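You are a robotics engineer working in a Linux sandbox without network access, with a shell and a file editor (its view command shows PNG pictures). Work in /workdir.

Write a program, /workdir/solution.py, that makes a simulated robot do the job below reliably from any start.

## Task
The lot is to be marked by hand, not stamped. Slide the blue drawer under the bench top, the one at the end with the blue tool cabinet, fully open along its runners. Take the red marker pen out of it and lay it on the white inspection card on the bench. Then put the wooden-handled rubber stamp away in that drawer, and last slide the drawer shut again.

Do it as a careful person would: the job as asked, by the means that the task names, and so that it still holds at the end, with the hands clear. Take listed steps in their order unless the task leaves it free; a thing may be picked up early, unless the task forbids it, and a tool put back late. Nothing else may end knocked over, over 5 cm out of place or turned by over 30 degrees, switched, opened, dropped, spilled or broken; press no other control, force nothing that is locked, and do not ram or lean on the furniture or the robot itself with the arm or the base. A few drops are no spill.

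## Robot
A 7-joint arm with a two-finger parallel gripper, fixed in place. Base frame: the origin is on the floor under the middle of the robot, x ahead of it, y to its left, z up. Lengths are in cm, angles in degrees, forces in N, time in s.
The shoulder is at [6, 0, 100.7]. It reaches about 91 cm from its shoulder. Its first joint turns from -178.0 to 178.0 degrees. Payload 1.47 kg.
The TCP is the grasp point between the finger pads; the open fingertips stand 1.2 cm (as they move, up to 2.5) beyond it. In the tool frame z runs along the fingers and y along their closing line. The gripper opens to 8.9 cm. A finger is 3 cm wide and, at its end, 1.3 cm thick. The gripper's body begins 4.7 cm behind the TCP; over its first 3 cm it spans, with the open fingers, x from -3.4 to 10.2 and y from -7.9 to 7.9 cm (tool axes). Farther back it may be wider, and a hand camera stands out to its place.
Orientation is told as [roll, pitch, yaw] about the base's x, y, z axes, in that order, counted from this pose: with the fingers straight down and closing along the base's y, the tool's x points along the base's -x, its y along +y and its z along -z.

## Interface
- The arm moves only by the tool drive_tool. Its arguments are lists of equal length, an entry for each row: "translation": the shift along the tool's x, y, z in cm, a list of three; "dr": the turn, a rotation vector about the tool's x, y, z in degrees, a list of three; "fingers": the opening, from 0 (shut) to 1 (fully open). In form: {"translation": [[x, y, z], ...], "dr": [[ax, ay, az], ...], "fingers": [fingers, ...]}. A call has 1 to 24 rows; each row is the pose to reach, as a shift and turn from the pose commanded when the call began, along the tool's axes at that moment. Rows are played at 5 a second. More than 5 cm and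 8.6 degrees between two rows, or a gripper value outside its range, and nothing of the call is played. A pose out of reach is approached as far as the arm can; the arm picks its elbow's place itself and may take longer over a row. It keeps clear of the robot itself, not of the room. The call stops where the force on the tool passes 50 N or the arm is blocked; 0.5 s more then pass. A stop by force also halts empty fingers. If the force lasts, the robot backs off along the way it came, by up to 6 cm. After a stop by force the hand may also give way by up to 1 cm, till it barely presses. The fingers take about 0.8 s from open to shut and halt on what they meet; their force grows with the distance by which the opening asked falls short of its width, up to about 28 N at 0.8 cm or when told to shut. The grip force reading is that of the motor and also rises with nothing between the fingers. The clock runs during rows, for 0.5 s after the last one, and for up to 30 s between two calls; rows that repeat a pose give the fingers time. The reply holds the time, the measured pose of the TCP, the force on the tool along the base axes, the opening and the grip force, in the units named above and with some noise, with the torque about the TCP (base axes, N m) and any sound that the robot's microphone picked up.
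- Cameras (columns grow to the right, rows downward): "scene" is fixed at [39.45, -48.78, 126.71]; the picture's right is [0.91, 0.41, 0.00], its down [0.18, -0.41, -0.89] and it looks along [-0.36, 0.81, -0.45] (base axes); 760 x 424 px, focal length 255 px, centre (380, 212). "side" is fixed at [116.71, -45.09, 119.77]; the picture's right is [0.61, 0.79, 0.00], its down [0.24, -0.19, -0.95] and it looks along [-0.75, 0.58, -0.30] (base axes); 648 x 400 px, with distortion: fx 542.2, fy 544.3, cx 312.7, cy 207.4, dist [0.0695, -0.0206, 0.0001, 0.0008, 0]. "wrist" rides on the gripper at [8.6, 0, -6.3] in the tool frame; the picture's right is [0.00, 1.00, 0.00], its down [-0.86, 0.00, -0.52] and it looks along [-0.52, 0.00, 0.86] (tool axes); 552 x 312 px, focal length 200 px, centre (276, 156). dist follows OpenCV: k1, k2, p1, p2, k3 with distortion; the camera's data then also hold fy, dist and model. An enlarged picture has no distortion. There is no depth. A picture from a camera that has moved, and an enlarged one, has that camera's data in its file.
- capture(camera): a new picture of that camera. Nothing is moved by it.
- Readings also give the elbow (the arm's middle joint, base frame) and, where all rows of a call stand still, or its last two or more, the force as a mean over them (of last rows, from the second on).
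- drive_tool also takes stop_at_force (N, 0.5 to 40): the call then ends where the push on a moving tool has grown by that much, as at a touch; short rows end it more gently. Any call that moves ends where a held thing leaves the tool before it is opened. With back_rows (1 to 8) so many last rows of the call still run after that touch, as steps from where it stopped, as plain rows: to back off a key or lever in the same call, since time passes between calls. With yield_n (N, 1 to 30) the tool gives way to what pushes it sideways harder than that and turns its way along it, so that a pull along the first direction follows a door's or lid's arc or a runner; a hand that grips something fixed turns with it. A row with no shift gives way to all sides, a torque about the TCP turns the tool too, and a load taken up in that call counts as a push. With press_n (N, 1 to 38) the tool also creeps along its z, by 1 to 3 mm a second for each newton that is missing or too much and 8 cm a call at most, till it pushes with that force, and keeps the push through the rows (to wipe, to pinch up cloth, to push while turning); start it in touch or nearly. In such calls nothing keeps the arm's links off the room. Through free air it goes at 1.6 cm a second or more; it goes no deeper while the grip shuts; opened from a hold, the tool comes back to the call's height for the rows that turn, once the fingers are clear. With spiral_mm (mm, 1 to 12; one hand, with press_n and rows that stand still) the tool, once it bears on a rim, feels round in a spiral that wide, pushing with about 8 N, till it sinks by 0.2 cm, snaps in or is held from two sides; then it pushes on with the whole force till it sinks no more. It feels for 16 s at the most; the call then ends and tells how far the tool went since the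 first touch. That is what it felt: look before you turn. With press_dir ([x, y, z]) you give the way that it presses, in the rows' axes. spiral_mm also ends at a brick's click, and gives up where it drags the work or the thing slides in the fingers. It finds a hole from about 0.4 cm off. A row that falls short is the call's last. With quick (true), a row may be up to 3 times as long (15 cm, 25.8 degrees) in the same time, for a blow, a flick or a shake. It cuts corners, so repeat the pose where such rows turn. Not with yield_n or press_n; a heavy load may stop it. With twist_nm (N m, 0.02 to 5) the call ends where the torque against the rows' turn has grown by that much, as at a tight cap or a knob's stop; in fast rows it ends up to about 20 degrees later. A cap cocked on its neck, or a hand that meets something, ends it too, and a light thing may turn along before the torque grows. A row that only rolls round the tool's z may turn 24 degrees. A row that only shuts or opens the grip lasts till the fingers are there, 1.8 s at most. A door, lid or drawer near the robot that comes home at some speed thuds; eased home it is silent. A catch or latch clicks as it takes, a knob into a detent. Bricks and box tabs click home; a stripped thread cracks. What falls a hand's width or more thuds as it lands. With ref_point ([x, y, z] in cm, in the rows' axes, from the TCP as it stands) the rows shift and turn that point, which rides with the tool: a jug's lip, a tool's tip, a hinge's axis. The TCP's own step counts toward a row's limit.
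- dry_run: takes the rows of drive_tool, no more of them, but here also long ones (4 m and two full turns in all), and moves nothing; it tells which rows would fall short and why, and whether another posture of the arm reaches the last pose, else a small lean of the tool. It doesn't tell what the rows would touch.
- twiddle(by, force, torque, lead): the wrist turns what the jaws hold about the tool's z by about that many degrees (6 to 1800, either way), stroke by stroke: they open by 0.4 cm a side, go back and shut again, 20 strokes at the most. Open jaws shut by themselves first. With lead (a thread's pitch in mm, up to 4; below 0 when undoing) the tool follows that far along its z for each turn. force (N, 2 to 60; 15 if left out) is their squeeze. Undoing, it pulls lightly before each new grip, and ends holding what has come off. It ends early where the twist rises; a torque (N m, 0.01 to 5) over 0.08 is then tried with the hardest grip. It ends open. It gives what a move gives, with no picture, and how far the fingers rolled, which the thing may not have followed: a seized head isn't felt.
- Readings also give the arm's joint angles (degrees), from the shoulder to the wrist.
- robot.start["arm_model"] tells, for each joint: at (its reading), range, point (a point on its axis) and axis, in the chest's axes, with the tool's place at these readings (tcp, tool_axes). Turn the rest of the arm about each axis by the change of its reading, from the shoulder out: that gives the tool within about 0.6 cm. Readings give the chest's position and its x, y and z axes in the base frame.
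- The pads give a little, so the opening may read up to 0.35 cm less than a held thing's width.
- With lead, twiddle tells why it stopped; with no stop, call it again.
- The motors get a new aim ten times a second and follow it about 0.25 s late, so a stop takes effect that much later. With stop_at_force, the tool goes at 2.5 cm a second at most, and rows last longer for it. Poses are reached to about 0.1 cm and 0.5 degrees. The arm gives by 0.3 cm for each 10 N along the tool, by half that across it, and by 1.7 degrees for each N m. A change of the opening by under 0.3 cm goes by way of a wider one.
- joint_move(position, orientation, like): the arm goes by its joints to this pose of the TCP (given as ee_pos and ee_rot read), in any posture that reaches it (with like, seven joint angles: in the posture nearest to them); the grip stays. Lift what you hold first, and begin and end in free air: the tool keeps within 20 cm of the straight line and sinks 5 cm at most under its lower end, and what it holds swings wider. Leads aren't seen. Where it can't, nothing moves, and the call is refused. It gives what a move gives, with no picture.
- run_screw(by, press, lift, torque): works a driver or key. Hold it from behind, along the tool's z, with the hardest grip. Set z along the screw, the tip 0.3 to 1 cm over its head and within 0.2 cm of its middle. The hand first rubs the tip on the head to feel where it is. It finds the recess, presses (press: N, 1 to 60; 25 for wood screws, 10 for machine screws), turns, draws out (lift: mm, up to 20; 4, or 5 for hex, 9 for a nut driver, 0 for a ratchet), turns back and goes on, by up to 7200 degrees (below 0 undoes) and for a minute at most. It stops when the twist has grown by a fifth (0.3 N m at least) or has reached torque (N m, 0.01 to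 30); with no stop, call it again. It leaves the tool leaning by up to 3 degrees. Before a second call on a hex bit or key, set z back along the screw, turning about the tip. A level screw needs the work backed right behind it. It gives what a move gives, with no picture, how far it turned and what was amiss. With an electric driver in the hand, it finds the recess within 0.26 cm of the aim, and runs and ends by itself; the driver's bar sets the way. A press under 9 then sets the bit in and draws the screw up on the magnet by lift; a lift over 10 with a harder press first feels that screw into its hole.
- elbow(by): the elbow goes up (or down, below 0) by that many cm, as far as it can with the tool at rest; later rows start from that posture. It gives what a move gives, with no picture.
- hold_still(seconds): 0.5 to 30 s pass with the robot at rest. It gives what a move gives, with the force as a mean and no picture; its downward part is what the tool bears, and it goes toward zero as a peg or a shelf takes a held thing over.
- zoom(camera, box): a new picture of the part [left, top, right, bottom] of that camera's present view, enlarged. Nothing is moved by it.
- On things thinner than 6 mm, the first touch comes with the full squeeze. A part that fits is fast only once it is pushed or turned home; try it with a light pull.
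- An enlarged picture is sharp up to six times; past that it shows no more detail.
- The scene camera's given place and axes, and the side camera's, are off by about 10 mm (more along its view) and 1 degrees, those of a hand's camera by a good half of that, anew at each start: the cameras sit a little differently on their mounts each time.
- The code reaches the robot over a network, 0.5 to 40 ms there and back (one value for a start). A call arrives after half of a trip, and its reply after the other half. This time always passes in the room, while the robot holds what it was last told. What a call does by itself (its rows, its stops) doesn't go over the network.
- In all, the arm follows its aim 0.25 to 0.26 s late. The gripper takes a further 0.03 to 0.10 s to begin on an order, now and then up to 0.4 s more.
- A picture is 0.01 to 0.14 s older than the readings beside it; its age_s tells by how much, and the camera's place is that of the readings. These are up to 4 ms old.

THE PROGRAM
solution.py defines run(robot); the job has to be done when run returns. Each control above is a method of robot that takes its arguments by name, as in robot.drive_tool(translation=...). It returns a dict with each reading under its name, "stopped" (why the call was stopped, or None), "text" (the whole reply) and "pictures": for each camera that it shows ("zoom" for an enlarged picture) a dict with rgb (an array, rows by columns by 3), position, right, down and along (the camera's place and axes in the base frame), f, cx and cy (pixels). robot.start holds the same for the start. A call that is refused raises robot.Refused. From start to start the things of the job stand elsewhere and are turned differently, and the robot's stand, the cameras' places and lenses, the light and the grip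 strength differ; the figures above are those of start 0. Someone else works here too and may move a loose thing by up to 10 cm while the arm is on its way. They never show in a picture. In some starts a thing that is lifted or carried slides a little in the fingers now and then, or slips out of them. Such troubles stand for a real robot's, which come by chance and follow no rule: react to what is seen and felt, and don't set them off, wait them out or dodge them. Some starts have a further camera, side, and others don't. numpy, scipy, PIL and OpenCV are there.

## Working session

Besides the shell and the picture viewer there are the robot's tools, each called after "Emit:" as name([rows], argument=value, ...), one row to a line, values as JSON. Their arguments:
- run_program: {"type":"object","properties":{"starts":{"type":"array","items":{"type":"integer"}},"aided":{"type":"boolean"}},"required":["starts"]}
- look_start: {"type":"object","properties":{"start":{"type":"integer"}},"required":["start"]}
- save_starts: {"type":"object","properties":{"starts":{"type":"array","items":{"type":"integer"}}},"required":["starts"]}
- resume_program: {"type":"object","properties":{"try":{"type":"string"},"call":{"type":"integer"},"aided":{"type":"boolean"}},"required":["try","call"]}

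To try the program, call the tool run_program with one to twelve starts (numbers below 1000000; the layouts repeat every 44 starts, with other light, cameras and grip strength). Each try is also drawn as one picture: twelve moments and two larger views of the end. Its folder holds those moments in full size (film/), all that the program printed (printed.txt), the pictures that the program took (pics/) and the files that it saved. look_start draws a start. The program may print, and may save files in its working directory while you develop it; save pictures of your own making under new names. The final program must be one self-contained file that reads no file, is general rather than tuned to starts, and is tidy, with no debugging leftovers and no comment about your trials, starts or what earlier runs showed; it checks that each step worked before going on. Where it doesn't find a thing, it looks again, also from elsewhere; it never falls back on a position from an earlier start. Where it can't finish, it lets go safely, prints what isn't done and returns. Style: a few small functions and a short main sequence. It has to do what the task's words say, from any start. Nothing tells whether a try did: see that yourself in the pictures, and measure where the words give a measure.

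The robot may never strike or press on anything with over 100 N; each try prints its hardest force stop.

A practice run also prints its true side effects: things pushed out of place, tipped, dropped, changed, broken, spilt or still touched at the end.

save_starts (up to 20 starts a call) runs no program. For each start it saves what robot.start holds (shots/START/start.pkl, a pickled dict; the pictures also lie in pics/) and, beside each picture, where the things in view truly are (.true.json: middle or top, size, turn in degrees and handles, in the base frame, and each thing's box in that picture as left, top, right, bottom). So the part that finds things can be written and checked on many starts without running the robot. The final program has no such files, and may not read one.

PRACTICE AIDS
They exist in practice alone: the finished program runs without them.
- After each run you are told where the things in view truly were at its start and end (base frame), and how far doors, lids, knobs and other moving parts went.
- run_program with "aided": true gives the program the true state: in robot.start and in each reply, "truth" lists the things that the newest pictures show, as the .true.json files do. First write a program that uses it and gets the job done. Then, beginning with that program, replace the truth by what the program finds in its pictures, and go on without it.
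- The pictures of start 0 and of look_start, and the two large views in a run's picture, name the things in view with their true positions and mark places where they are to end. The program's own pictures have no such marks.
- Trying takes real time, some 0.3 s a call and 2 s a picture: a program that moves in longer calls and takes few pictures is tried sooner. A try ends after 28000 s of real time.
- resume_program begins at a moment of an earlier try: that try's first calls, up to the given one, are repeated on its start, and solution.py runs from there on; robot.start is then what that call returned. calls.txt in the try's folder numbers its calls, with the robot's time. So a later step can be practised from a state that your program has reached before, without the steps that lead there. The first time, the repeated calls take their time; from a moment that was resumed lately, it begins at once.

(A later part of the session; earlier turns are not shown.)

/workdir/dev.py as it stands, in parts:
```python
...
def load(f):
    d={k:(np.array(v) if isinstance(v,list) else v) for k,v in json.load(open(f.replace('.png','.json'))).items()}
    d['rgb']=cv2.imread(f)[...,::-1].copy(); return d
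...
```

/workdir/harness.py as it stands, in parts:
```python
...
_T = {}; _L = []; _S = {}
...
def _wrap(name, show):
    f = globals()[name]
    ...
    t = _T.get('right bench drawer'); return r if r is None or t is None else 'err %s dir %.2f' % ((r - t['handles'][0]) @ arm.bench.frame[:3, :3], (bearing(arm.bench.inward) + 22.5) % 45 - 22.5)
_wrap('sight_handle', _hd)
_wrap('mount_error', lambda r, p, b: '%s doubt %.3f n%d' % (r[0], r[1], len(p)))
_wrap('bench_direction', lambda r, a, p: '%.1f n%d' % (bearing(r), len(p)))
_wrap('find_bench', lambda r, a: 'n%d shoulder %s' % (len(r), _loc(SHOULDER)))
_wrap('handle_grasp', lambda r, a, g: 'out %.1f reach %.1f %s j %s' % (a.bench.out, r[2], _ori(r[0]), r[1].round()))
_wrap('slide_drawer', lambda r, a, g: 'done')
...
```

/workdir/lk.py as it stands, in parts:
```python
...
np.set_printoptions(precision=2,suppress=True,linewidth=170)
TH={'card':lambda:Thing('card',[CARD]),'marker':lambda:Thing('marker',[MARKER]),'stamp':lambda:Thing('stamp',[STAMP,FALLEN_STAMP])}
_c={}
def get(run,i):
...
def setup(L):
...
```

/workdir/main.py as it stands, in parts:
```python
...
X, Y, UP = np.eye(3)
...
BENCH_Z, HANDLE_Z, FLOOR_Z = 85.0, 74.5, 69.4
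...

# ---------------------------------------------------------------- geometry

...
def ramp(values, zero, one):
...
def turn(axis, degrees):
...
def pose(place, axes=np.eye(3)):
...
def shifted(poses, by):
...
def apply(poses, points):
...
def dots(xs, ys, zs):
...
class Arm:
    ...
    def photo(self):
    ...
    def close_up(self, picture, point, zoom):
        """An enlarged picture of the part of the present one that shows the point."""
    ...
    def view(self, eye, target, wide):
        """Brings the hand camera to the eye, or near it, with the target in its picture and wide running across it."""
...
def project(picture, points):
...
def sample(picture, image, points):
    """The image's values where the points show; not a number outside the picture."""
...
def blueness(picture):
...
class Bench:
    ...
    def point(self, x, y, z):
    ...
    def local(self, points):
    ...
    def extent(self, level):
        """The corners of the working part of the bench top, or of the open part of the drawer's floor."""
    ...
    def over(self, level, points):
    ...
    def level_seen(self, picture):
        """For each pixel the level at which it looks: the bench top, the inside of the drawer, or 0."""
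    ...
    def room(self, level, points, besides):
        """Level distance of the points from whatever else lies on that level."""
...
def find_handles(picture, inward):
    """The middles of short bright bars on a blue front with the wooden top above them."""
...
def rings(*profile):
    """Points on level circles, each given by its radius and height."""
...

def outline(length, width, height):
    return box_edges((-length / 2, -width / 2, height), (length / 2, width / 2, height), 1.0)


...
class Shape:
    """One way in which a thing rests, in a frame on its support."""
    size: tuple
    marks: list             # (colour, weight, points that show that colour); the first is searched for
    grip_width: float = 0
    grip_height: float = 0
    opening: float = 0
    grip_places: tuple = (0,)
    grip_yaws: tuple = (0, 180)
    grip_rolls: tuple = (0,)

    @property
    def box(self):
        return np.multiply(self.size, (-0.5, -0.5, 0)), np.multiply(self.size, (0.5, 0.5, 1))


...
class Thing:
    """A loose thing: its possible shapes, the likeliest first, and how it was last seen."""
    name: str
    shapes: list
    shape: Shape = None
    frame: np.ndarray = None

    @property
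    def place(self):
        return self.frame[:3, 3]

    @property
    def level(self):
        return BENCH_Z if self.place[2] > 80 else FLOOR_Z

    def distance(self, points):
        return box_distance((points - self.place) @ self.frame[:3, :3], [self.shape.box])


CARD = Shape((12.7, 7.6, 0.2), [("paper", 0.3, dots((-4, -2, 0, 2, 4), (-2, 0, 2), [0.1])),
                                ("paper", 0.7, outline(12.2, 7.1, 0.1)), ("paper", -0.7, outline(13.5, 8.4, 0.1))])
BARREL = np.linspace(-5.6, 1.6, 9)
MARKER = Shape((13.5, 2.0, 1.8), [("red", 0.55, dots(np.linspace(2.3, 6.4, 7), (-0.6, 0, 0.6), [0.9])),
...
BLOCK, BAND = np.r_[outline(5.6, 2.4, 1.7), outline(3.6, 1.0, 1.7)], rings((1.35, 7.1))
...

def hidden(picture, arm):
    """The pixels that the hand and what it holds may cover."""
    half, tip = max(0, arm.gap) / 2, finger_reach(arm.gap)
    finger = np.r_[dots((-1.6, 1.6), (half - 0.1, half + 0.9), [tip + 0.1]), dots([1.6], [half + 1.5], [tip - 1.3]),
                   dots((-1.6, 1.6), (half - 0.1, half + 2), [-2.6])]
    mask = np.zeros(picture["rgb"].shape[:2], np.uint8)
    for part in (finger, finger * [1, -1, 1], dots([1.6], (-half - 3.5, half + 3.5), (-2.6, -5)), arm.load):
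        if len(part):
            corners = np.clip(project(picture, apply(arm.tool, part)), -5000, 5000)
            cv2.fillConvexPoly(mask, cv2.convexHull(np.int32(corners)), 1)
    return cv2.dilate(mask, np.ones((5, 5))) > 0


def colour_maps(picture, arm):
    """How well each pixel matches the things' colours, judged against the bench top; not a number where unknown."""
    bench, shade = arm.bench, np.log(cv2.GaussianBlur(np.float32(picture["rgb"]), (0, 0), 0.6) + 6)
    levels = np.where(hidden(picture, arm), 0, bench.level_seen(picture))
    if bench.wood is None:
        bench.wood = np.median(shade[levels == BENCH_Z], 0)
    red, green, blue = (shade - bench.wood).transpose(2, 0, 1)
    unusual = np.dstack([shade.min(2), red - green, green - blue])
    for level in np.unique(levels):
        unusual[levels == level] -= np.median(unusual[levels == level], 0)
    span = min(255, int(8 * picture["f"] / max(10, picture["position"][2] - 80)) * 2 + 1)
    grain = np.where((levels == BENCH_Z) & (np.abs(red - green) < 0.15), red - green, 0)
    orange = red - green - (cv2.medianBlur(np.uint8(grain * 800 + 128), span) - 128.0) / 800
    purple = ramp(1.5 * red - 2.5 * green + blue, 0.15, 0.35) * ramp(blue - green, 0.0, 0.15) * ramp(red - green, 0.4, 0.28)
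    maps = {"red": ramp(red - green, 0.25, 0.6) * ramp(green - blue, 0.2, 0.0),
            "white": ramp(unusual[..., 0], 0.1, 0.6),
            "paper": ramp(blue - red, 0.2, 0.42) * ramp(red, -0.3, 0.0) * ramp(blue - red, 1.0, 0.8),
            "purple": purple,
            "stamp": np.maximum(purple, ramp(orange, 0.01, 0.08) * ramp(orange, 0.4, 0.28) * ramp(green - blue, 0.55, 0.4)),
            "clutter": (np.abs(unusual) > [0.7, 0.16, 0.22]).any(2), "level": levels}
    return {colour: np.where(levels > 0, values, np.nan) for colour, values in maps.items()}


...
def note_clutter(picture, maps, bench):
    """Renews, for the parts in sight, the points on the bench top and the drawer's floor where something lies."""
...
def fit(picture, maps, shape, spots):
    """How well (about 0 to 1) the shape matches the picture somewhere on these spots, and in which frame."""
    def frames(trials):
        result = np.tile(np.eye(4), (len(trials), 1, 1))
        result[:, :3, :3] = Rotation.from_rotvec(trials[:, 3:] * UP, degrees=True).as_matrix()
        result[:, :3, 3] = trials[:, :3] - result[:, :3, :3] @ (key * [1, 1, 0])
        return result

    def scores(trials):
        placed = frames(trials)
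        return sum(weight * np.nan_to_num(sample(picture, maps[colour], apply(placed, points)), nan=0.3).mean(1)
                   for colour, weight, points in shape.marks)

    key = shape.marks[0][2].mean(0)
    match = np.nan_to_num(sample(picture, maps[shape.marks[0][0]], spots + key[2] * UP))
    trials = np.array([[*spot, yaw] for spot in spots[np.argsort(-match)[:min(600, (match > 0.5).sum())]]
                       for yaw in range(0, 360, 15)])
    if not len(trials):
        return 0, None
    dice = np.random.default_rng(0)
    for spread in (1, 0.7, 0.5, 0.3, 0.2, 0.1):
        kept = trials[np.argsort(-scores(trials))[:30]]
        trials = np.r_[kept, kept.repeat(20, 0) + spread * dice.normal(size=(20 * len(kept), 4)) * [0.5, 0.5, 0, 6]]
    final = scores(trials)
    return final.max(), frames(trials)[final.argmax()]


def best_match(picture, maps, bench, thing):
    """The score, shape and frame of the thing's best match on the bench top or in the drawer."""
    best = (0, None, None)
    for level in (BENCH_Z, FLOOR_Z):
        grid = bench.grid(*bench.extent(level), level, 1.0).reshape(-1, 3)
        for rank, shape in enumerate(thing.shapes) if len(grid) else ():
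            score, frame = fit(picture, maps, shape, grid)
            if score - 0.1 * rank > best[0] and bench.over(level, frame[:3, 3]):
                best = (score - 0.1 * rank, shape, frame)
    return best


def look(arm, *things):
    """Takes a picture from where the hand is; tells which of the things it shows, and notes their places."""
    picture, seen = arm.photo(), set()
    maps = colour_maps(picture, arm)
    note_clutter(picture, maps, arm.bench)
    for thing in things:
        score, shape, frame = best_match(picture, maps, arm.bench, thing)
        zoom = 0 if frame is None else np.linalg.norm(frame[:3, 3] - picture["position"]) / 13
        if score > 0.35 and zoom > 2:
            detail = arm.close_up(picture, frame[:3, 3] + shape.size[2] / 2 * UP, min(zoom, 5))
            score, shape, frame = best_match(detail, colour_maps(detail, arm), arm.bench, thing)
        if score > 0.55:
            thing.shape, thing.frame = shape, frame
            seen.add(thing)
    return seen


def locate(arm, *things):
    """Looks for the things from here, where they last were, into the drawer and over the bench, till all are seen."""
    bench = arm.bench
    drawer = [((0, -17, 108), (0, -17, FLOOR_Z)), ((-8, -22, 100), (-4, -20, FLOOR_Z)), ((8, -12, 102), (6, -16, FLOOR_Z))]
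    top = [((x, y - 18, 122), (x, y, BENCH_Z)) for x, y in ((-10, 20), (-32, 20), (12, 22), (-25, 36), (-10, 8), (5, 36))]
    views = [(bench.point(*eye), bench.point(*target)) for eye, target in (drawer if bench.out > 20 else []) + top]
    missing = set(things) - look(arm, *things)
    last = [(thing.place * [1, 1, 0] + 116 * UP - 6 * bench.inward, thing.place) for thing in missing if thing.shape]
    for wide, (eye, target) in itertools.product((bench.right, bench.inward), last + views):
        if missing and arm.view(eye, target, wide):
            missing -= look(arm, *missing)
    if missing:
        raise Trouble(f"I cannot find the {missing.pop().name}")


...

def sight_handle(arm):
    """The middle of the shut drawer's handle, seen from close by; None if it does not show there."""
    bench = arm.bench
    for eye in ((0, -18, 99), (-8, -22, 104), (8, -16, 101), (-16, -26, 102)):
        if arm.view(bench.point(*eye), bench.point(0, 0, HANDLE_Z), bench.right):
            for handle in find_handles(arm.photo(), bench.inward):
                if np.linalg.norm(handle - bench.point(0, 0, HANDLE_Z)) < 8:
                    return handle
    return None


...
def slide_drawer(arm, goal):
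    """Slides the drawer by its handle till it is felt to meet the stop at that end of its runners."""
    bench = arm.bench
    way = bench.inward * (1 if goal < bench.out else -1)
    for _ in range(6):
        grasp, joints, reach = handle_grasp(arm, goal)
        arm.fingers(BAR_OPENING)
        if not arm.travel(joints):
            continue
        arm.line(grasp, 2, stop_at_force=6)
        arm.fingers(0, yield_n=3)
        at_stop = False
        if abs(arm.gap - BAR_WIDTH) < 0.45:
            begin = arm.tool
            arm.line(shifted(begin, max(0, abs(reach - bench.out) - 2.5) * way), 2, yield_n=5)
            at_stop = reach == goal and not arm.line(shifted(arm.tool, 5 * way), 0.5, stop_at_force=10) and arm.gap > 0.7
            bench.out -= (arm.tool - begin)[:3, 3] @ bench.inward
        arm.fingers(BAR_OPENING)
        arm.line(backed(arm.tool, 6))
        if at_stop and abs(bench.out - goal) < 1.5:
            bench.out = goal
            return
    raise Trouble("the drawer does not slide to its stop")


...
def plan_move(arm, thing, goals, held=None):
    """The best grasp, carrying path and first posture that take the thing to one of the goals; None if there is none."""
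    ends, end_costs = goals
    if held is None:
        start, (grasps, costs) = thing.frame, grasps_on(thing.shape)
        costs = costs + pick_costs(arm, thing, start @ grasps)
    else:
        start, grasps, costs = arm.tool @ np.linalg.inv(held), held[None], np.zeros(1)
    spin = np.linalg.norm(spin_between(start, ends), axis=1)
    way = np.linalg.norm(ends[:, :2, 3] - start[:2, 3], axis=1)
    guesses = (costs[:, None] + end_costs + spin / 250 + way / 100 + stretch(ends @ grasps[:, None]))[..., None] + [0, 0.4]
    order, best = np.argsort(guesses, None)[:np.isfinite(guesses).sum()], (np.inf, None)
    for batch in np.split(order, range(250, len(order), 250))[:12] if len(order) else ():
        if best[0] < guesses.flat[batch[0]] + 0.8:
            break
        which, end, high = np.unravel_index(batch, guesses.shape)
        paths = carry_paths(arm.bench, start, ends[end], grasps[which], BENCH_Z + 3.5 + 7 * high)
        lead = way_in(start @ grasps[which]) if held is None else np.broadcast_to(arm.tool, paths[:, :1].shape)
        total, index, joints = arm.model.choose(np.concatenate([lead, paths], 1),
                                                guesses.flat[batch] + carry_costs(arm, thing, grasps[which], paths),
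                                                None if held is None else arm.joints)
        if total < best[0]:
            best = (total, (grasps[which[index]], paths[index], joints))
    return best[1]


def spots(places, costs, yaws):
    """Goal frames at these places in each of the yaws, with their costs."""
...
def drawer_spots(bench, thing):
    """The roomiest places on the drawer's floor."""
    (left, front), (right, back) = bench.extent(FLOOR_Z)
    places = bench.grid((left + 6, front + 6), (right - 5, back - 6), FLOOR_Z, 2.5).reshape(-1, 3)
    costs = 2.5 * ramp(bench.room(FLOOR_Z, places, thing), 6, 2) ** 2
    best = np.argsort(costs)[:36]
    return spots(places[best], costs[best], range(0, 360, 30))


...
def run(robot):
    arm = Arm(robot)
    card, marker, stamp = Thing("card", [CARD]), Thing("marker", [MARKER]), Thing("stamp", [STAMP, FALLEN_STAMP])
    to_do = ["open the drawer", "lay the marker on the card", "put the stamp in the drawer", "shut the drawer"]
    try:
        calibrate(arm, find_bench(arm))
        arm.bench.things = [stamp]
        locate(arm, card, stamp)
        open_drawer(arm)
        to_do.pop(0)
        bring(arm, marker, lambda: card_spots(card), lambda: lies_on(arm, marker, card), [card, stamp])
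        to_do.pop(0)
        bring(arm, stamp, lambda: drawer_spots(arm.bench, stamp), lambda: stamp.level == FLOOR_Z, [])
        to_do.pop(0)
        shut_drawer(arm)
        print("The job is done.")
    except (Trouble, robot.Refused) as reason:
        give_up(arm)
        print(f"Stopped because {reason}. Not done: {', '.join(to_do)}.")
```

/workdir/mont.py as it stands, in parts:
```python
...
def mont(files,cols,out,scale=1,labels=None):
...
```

View /workdir/v/a.png

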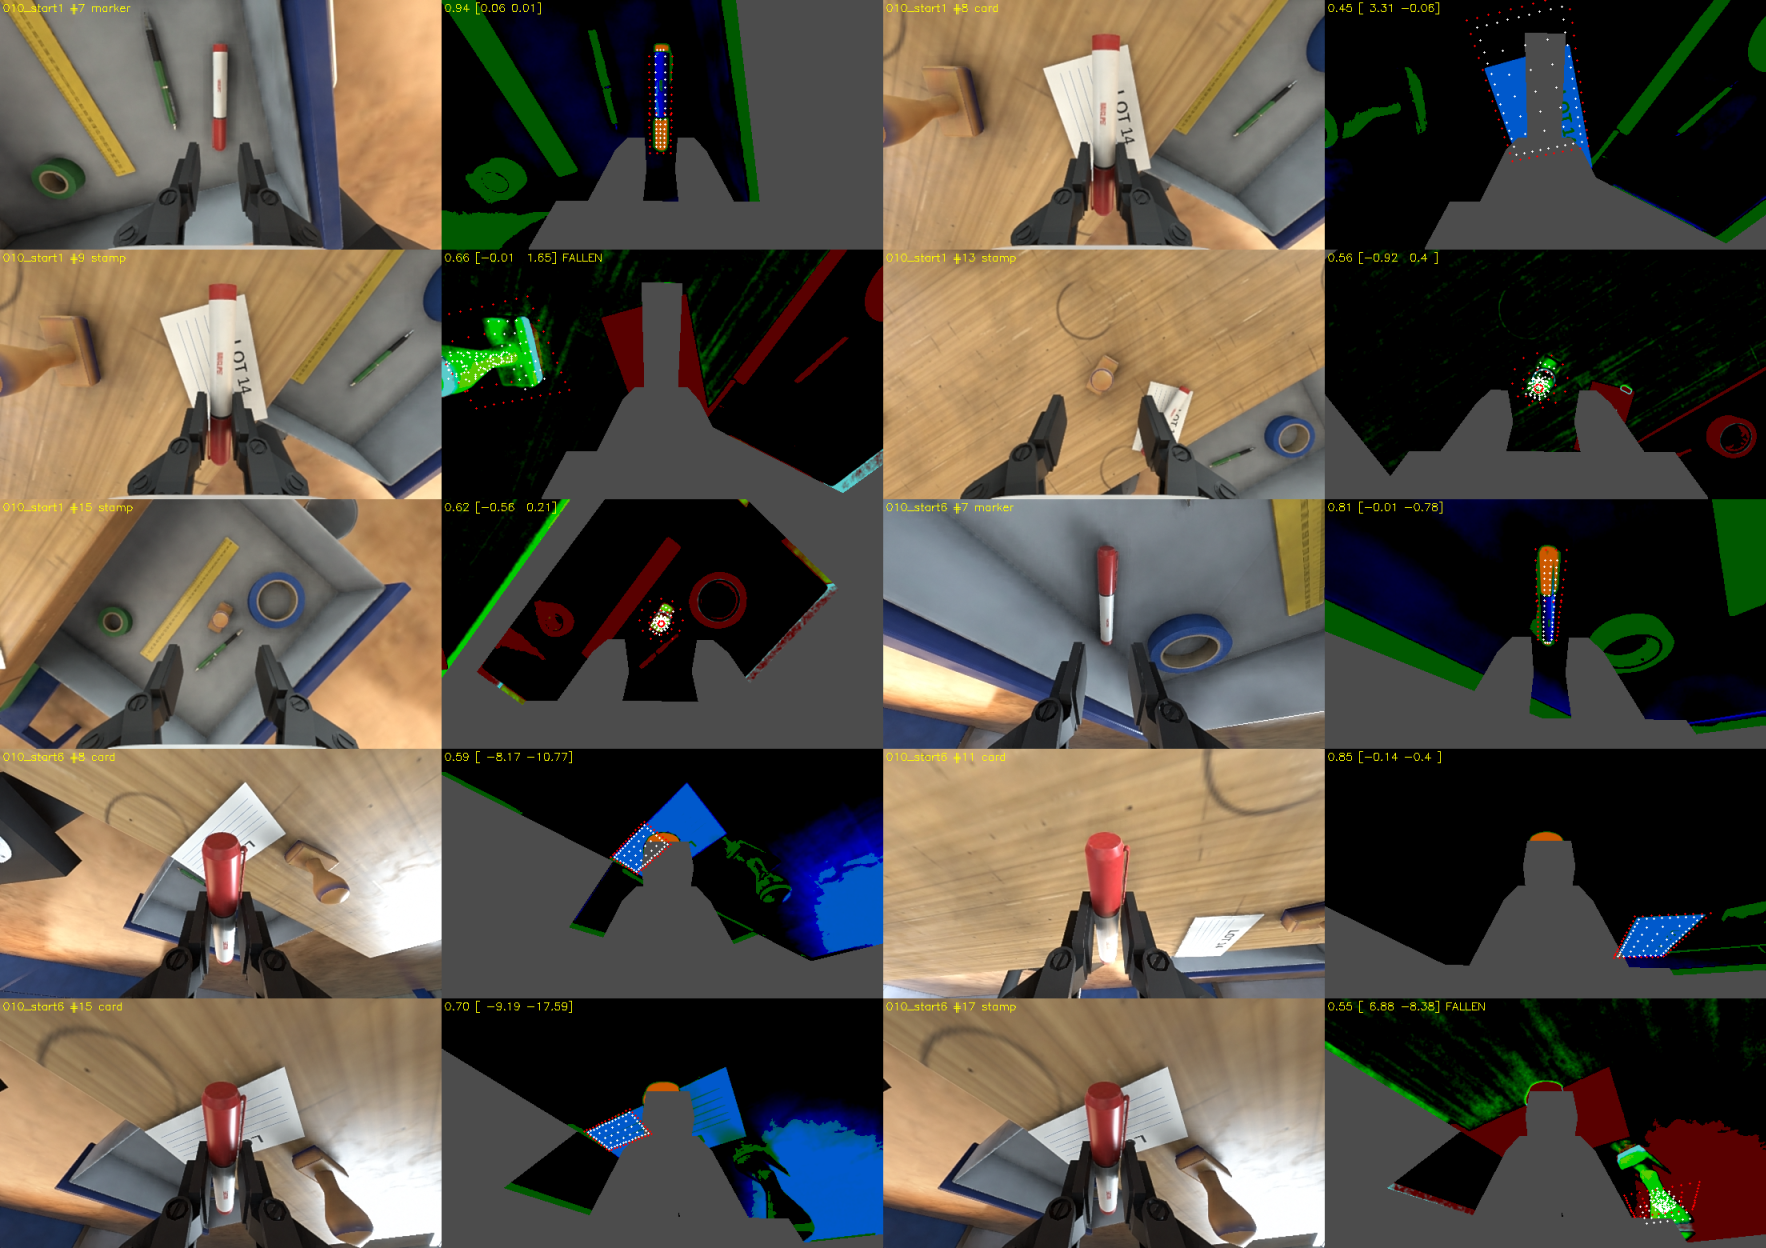

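```bash
cd /workdir && python3 - <<'E'
import sys; sys.argv=['x']
exec(open('lk.py').read().split("if __name__")[0])
ims=[]
for run,i in (('010_start1',14),('010_start1',16),('010_start1',3)):
    L=get(run,i); arm=setup(L); p=L['picture']; m=colour_maps(p,arm); T=L['truth']; f=pose(np.array(T['centre'])-3.9*UP,turn(UP,T['yaw']))
    c=project(p,f[:3,3]+5*UP).astype(int); sl=np.s_[max(0,c[1]-70):c[1]+70,c[0]-70:c[0]+70]
    im=cv2.resize(p['rgb'][sl][...,::-1],None,fx=3,fy=3); v=cv2.resize(np.uint8(255*np.nan_to_num(np.dstack([m['purple'],m['stamp']*.6,m['red']]),nan=.3))[sl],None,fx=3,fy=3)
    w=im.copy()
    for P,col in ((BAND,(0,255,255)),(outline(6.2,3.0,1.9),(255,255,255)),(rings((1.5,6.4)),(0,255,0))):
        for u in (project(p,apply(f,P))-[sl[1].start,sl[0].start]+.5)*3: cv2.circle(w,tuple(np.int32(u.round())),1,col,-1)
    sh=np.log(cv2.GaussianBlur(np.float32(p['rgb']),(0,0),.6)+6)-arm.bench.wood
    a=cv2.cvtColor(cv2.resize(np.uint8(np.clip(128+600*(sh[...,0]-sh[...,1]),0,255))[sl],None,fx=3,fy=3),cv2.COLOR_GRAY2BGR)
    ims+=[w,v,a]
mont(ims,3,'v/a.png',1)
E
```

```text
(no output)
```

View /workdir/v/a.png

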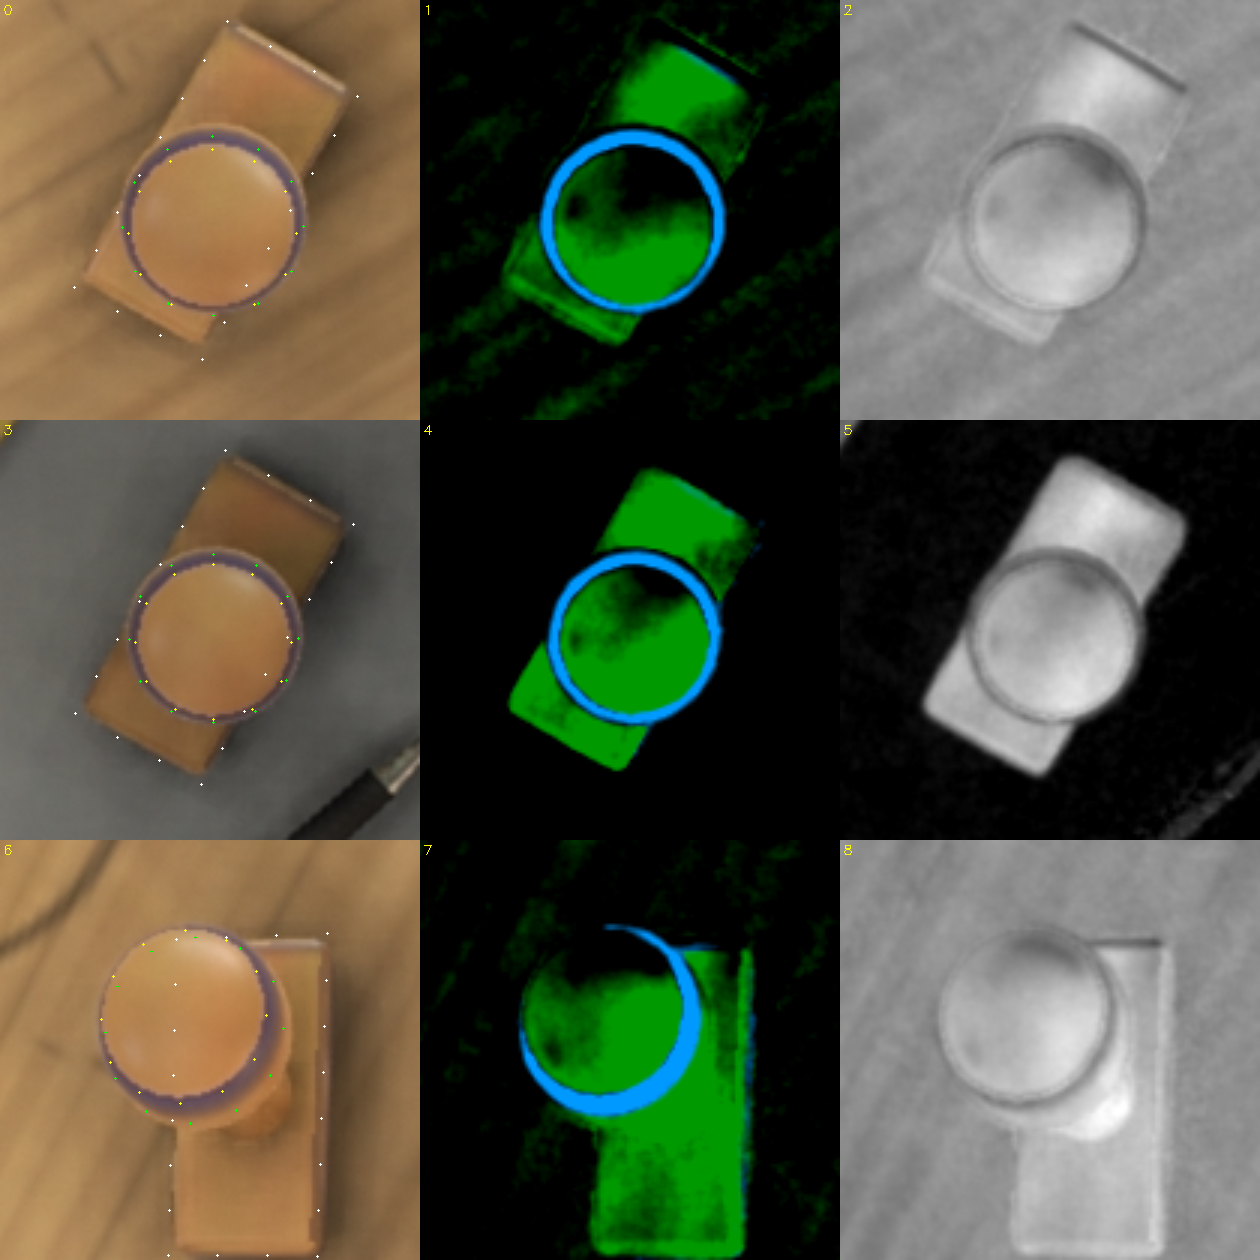

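```bash
cd /workdir && cat > ed.py <<'E'
def sub(old,new,f='main.py'):
    s=open(f).read(); assert s.count(old)==1,(s.count(old),old[:60]); open(f,'w').write(s.replace(old,new))
def block(a,b,new,f='main.py'):
    s=open(f).read(); assert s.count(a)==1,(s.count(a),a); i=s.index(a); j=s.index(b,i+1); open(f,'w').write(s[:i]+new+s[j:])
E
python3 - <<'E'
from ed import *
block("BARREL = np.linspace","def hidden",'''MARKER = Shape((13.5, 2.0, 1.8), [("red", 0.55, ridges(2.3, 6.4)), ("red", 0.2, ridges(-6.5, -6.2)),
                                  ("red", -0.4, outline(7, 3.4, 1.2) + 4.4 * X), ("white", 0.35, ridges(-5.6, 1.6)),
                                  ("white", -0.12, dots(np.arange(-5, 2), (-1.4, 1.4), [0.9]))],
               grip_width=1.85, grip_height=0.9, opening=3.0, grip_places=(-4, -2, 0, 2, 4), grip_rolls=(-14, -7, 0, 7, 14))
KNOB = rings((0.45, 3.0), (0.8, 4.8), (1.25, 6.4), (0.6, 7.4))
BLOCK, BAND = np.r_[outline(5.4, 2.2, 1.7), outline(3.6, 1.0, 1.7)], rings((1.43, 7.1), (1.5, 6.9))
STAMP = Shape((6.2, 3.2, 7.8), [("stamp", 0.35, KNOB), ("stamp", 0.35, BLOCK), ("purple", 0.6, BAND),
                                ("purple", -0.5, rings((0.8, 7.6))), ("stamp", -0.7, rings((4.4, 1), (2.4, 6.4)))],
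              detail=20, grip_width=3.1, grip_height=6.2, opening=5.8, grip_yaws=tuple(range(0, 360, 20)))
TOPPLED = pose((-3.9, 0, 1.55), turn(UP, 90) @ turn(X, 90))
FALLEN_STAMP = Shape((7.8, 6.2, 3.1), [("stamp", 0.35, apply(TOPPLED, KNOB)), ("stamp", 0.35, apply(TOPPLED, BLOCK - 0.4 * UP)),
                                       ("purple", 0.6, apply(TOPPLED, BAND)), ("stamp", -0.35, outline(10, 8.5, 1)),
                                       ("stamp", -0.35, dots((-0.5, 1, 2.5, 4), (-2.2, 2.2), [1.5]))],
                     detail=20, grip_width=6.0, grip_height=1.55, opening=8.4, grip_places=(-2.6,))


''')
sub('''def outline(length''','''def ridges(begin, end):
    """Points along the upper half of a lying rod as thick as the marker."""
    return np.array([(x, y, z) for x in np.linspace(begin, end, 7) for y, z in ((-0.65, 1.2), (0, 1.65), (0.65, 1.2))])


def outline(length''')
sub("    grip_width: float = 0\n","    detail: float = 9       # pixels to the centimetre that it takes to see the marks\n    grip_width: float = 0\n")
sub("    shapes: list\n","    shapes: list\n    levels: tuple = (BENCH_Z, FLOOR_Z)\n")
sub('Thing("card", [CARD]),','Thing("card", [CARD], (BENCH_Z,)),')
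sub('''    levels = np.where(hidden(picture, arm), 0, bench.level_seen(picture))
''','''    covered = hidden(picture, arm)
    levels = np.where(covered, 0, bench.level_seen(picture))
''')
sub('''            "purple": purple,\n''','')
sub('''    return {colour: np.where(levels > 0, values, np.nan) for colour, values in maps.items()}''',
'''    maps = {colour: np.where(levels > 0, values, np.nan) for colour, values in maps.items()}
    return dict(maps, purple=np.where(covered, np.nan, purple))''')
sub('''    key = shape.marks[0][2].mean(0)
    match = np.nan_to_num(sample(picture, maps[shape.marks[0][0]], spots + key[2] * UP))
    trials = np.array([[*spot, yaw] for spot in spots[np.argsort(-match)[:min(600, (match > 0.5).sum())]]
''','''    colour, _, points = shape.marks[0]
    key = points.mean(0) * [1, 1, 0]
    match = np.nan_to_num(sample(picture, maps[colour], spots[:, None] + points - key)).mean(1)
    trials = np.array([[*spot, yaw] for spot in spots[np.argsort(-match)[:min(400, (match > 0.15).sum())]]
''')
sub("@ (key * [1, 1, 0])","@ key")
sub("for spread in (1, 0.7, 0.5, 0.3, 0.2, 0.1):","for spread in (1, 1, 0.7, 0.5, 0.3, 0.2, 0.1):")
block("def best_match","def locate",'''def best_match(picture, maps, bench, thing):
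    """The score, shape and frame of the thing's best match on the bench top or in the drawer."""
    best = (0, None, None)
    for level in thing.levels:
        grid = bench.grid(*bench.extent(level), level, 1.0).reshape(-1, 3)
        grid = grid[~(np.abs(sample(picture, maps["level"], grid) - level) > 1)] if len(grid) else grid
        for rank, shape in enumerate(thing.shapes) if len(grid) else ():
            score, frame = fit(picture, maps, shape, grid)
            if score - 0.1 * rank > best[0] and bench.over(level, frame[:3, 3]):
                best = (score - 0.1 * rank, shape, frame)
    return best


def look(arm, *things):
    """Takes a picture from where the hand is; tells which of the things it shows, and notes their places."""
    picture, seen = arm.photo(), set()
    maps = colour_maps(picture, arm)
    note_clutter(picture, maps, arm.bench)
    for thing in things:
        score, shape, frame = best_match(picture, maps, arm.bench, thing)
        zoom = shape.detail * np.linalg.norm(frame[:3, 3] - picture["position"]) / picture["f"] if score > 0.28 else 0
        if zoom > 1.5:
            detail = arm.close_up(picture, frame[:3, 3] + shape.size[2] / 2 * UP, min(zoom, 5))
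            score, shape, frame = best_match(detail, colour_maps(detail, arm), arm.bench, thing)
        if score > 0.55:
            thing.shape, thing.frame = shape, frame
            seen.add(thing)
    return seen


''')
block("def sight_handle","# ------",'''def bar_middle(picture, bench, near):
    """The middle of the patch that the handle's bar covers on the blue front."""
    x, y, _ = bench.local(near)
    grid = bench.grid((x - 13, y - 1.5), (x + 13, y + 1.5), HANDLE_Z, 0.1)
    blue = np.nan_to_num(sample(picture, blueness(picture), grid))
    bar = ramp(blue, *np.percentile(blue, 75) * np.array([0.8, 0.5]))
    along, across = ramp(bar.sum(0), 3, 6), bar[:, 70:190].sum(1)
    return grid[0, 0] + 0.1 * (ndimage.center_of_mass(along)[0] * bench.right + ndimage.center_of_mass(across)[0] * bench.inward)


def sight_handle(arm):
    """The middle of the shut drawer's handle, seen from close by; None if it does not show there."""
    bench = arm.bench
    for eye in ((0, -18, 99), (-8, -22, 104), (8, -16, 101), (-16, -26, 102)):
        if arm.view(bench.point(*eye), bench.point(0, 0, HANDLE_Z), bench.right):
            picture = arm.photo()
            for handle in find_handles(picture, bench.inward):
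                if np.linalg.norm(handle - bench.point(0, 0, HANDLE_Z)) < 8:
                    return bar_middle(picture, bench, handle)
    return None


''')
sub("abs(reach - bench.out) - 2.5) * way), 2, yield_n=5)","abs(reach - bench.out) - 1.6) * way), 2, yield_n=5)")
sub("shifted(arm.tool, 5 * way), 0.5, stop_at_force=10)","shifted(arm.tool, 3.5 * way), 0.15, stop_at_force=10)")
sub("spin / 250 + way / 100 +","spin / 250 + way / 100 + 0.6 * ramp(way + spin / 6, 0, 3)\n               +")
sub('''    costs = 2.5 * ramp(bench.room(FLOOR_Z, places, thing), 6, 2) ** 2
    best = np.argsort(costs)[:36]
    return spots(places[best], costs[best], range(0, 360, 30))''','''    return spots(places, 3 * ramp(bench.room(FLOOR_Z, places, thing), 6, 2) ** 2, range(0, 360, 30))''')
sub("The roomiest places on the drawer's floor.","Places on the drawer's floor, best where there is most room.")
sub("_wrap('sight_handle', _hd)","_wrap('sight_handle', _hd)\n_bar = bar_middle\ndef bar_middle(p, b, n):\n    _H.append((p, b.frame, n, _T.get('right bench drawer'))); pickle.dump(_H, open('handles.pkl', 'wb')); return _bar(p, b, n)\n_H = []",'harness.py')
sub("Thing('card',[CARD])","Thing('card',[CARD],(BENCH_Z,))",'lk.py')
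E
cat > ev.py <<'E'
# python3 ev.py GLOB [name] : re-evaluate logged looks; prints the doubtful ones and statistics
import sys,glob; args=sys.argv[1:]; exec(open('lk.py').read().split("if __name__")[0])
from multiprocessing import Pool
def one(run):
    out=[]
    for i,L in enumerate(pickle.load(open(f'runs/{run}/looks.pkl','rb'))):
        if len(args)>1 and L['name']!=args[1] or L['truth'] is None: continue
        arm=setup(L); p=L['picture']; s,sh,f=best_match(p,colour_maps(p,arm),arm.bench,TH[L['name']]())
        if f is None: continue
        e=np.linalg.norm((f[:3,3]-L['truth']['centre'])[:2]); z=sh.detail*np.linalg.norm(f[:3,3]-p['position'])/200
        out.append((L['name'],'final' if p['f']>201 or z<=1.5 else 'wide',s,e,sh is FALLEN_STAMP,L['truth']['tilt'],run,i,len(L['load'])>0))
    return out
R=sum(Pool(2).map(one,[f.split('/')[1] for f in sorted(glob.glob(f'runs/{args[0]}/looks.pkl'))]),[])
for n in ('card','marker','stamp'):
  for k in ('wide','final'):
    r=[x for x in R if x[:2]==(n,k)]
    if not r: continue
    lim=(4,.28) if k=='wide' else (.9,.55)
    g=np.array([x[2:4] for x in r if x[3]<lim[0]]).reshape(-1,2)
    if len(g): print(n,k,len(g),'score pct',np.percentile(g[:,0],[0,10,50]),'err',np.percentile(g[:,1],[50,90,100]))
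    print('    off:',' '.join('%s:%d(%.2f,%.1f%s%s)'%(x[6],x[7],x[2],x[3],',F' if x[4] else '',',held' if x[8] else '') for x in r if (x[3]>=lim[0] and x[2]>lim[1]-.08) or (k=='final' and x[2]>.55 and x[4]!=(x[5]>45) and n=='stamp')))
E
python3 ev.py '010_*'; cat main.py harness.py > solution.py
```

```text
card wide 1 score pct [0.94 0.94 0.94] err [0.04 0.04 0.04]
    off: 010_start6:15(0.55,53.1,held)
card final 12 score pct [0.33 0.47 0.77] err [0.24 0.41 0.44]
    off: 
marker wide 3 score pct [0.73 0.74 0.76] err [0.1  0.14 0.15]
    off: 
marker final 36 score pct [0.71 0.89 0.99] err [0.1  0.18 0.84]
    off: 010_start6:26(0.58,1.2)
stamp wide 8 score pct [0.45 0.48 0.61] err [0.1  0.84 2.04]
    off: 010_start6:13(0.40,5.3,F,held) 010_start6:59(0.28,26.8,F,held)
stamp final 4 score pct [0.71 0.73 0.79] err [0.11 0.16 0.17]
    off: 010_start6:18(0.53,16.3,F,held)
```

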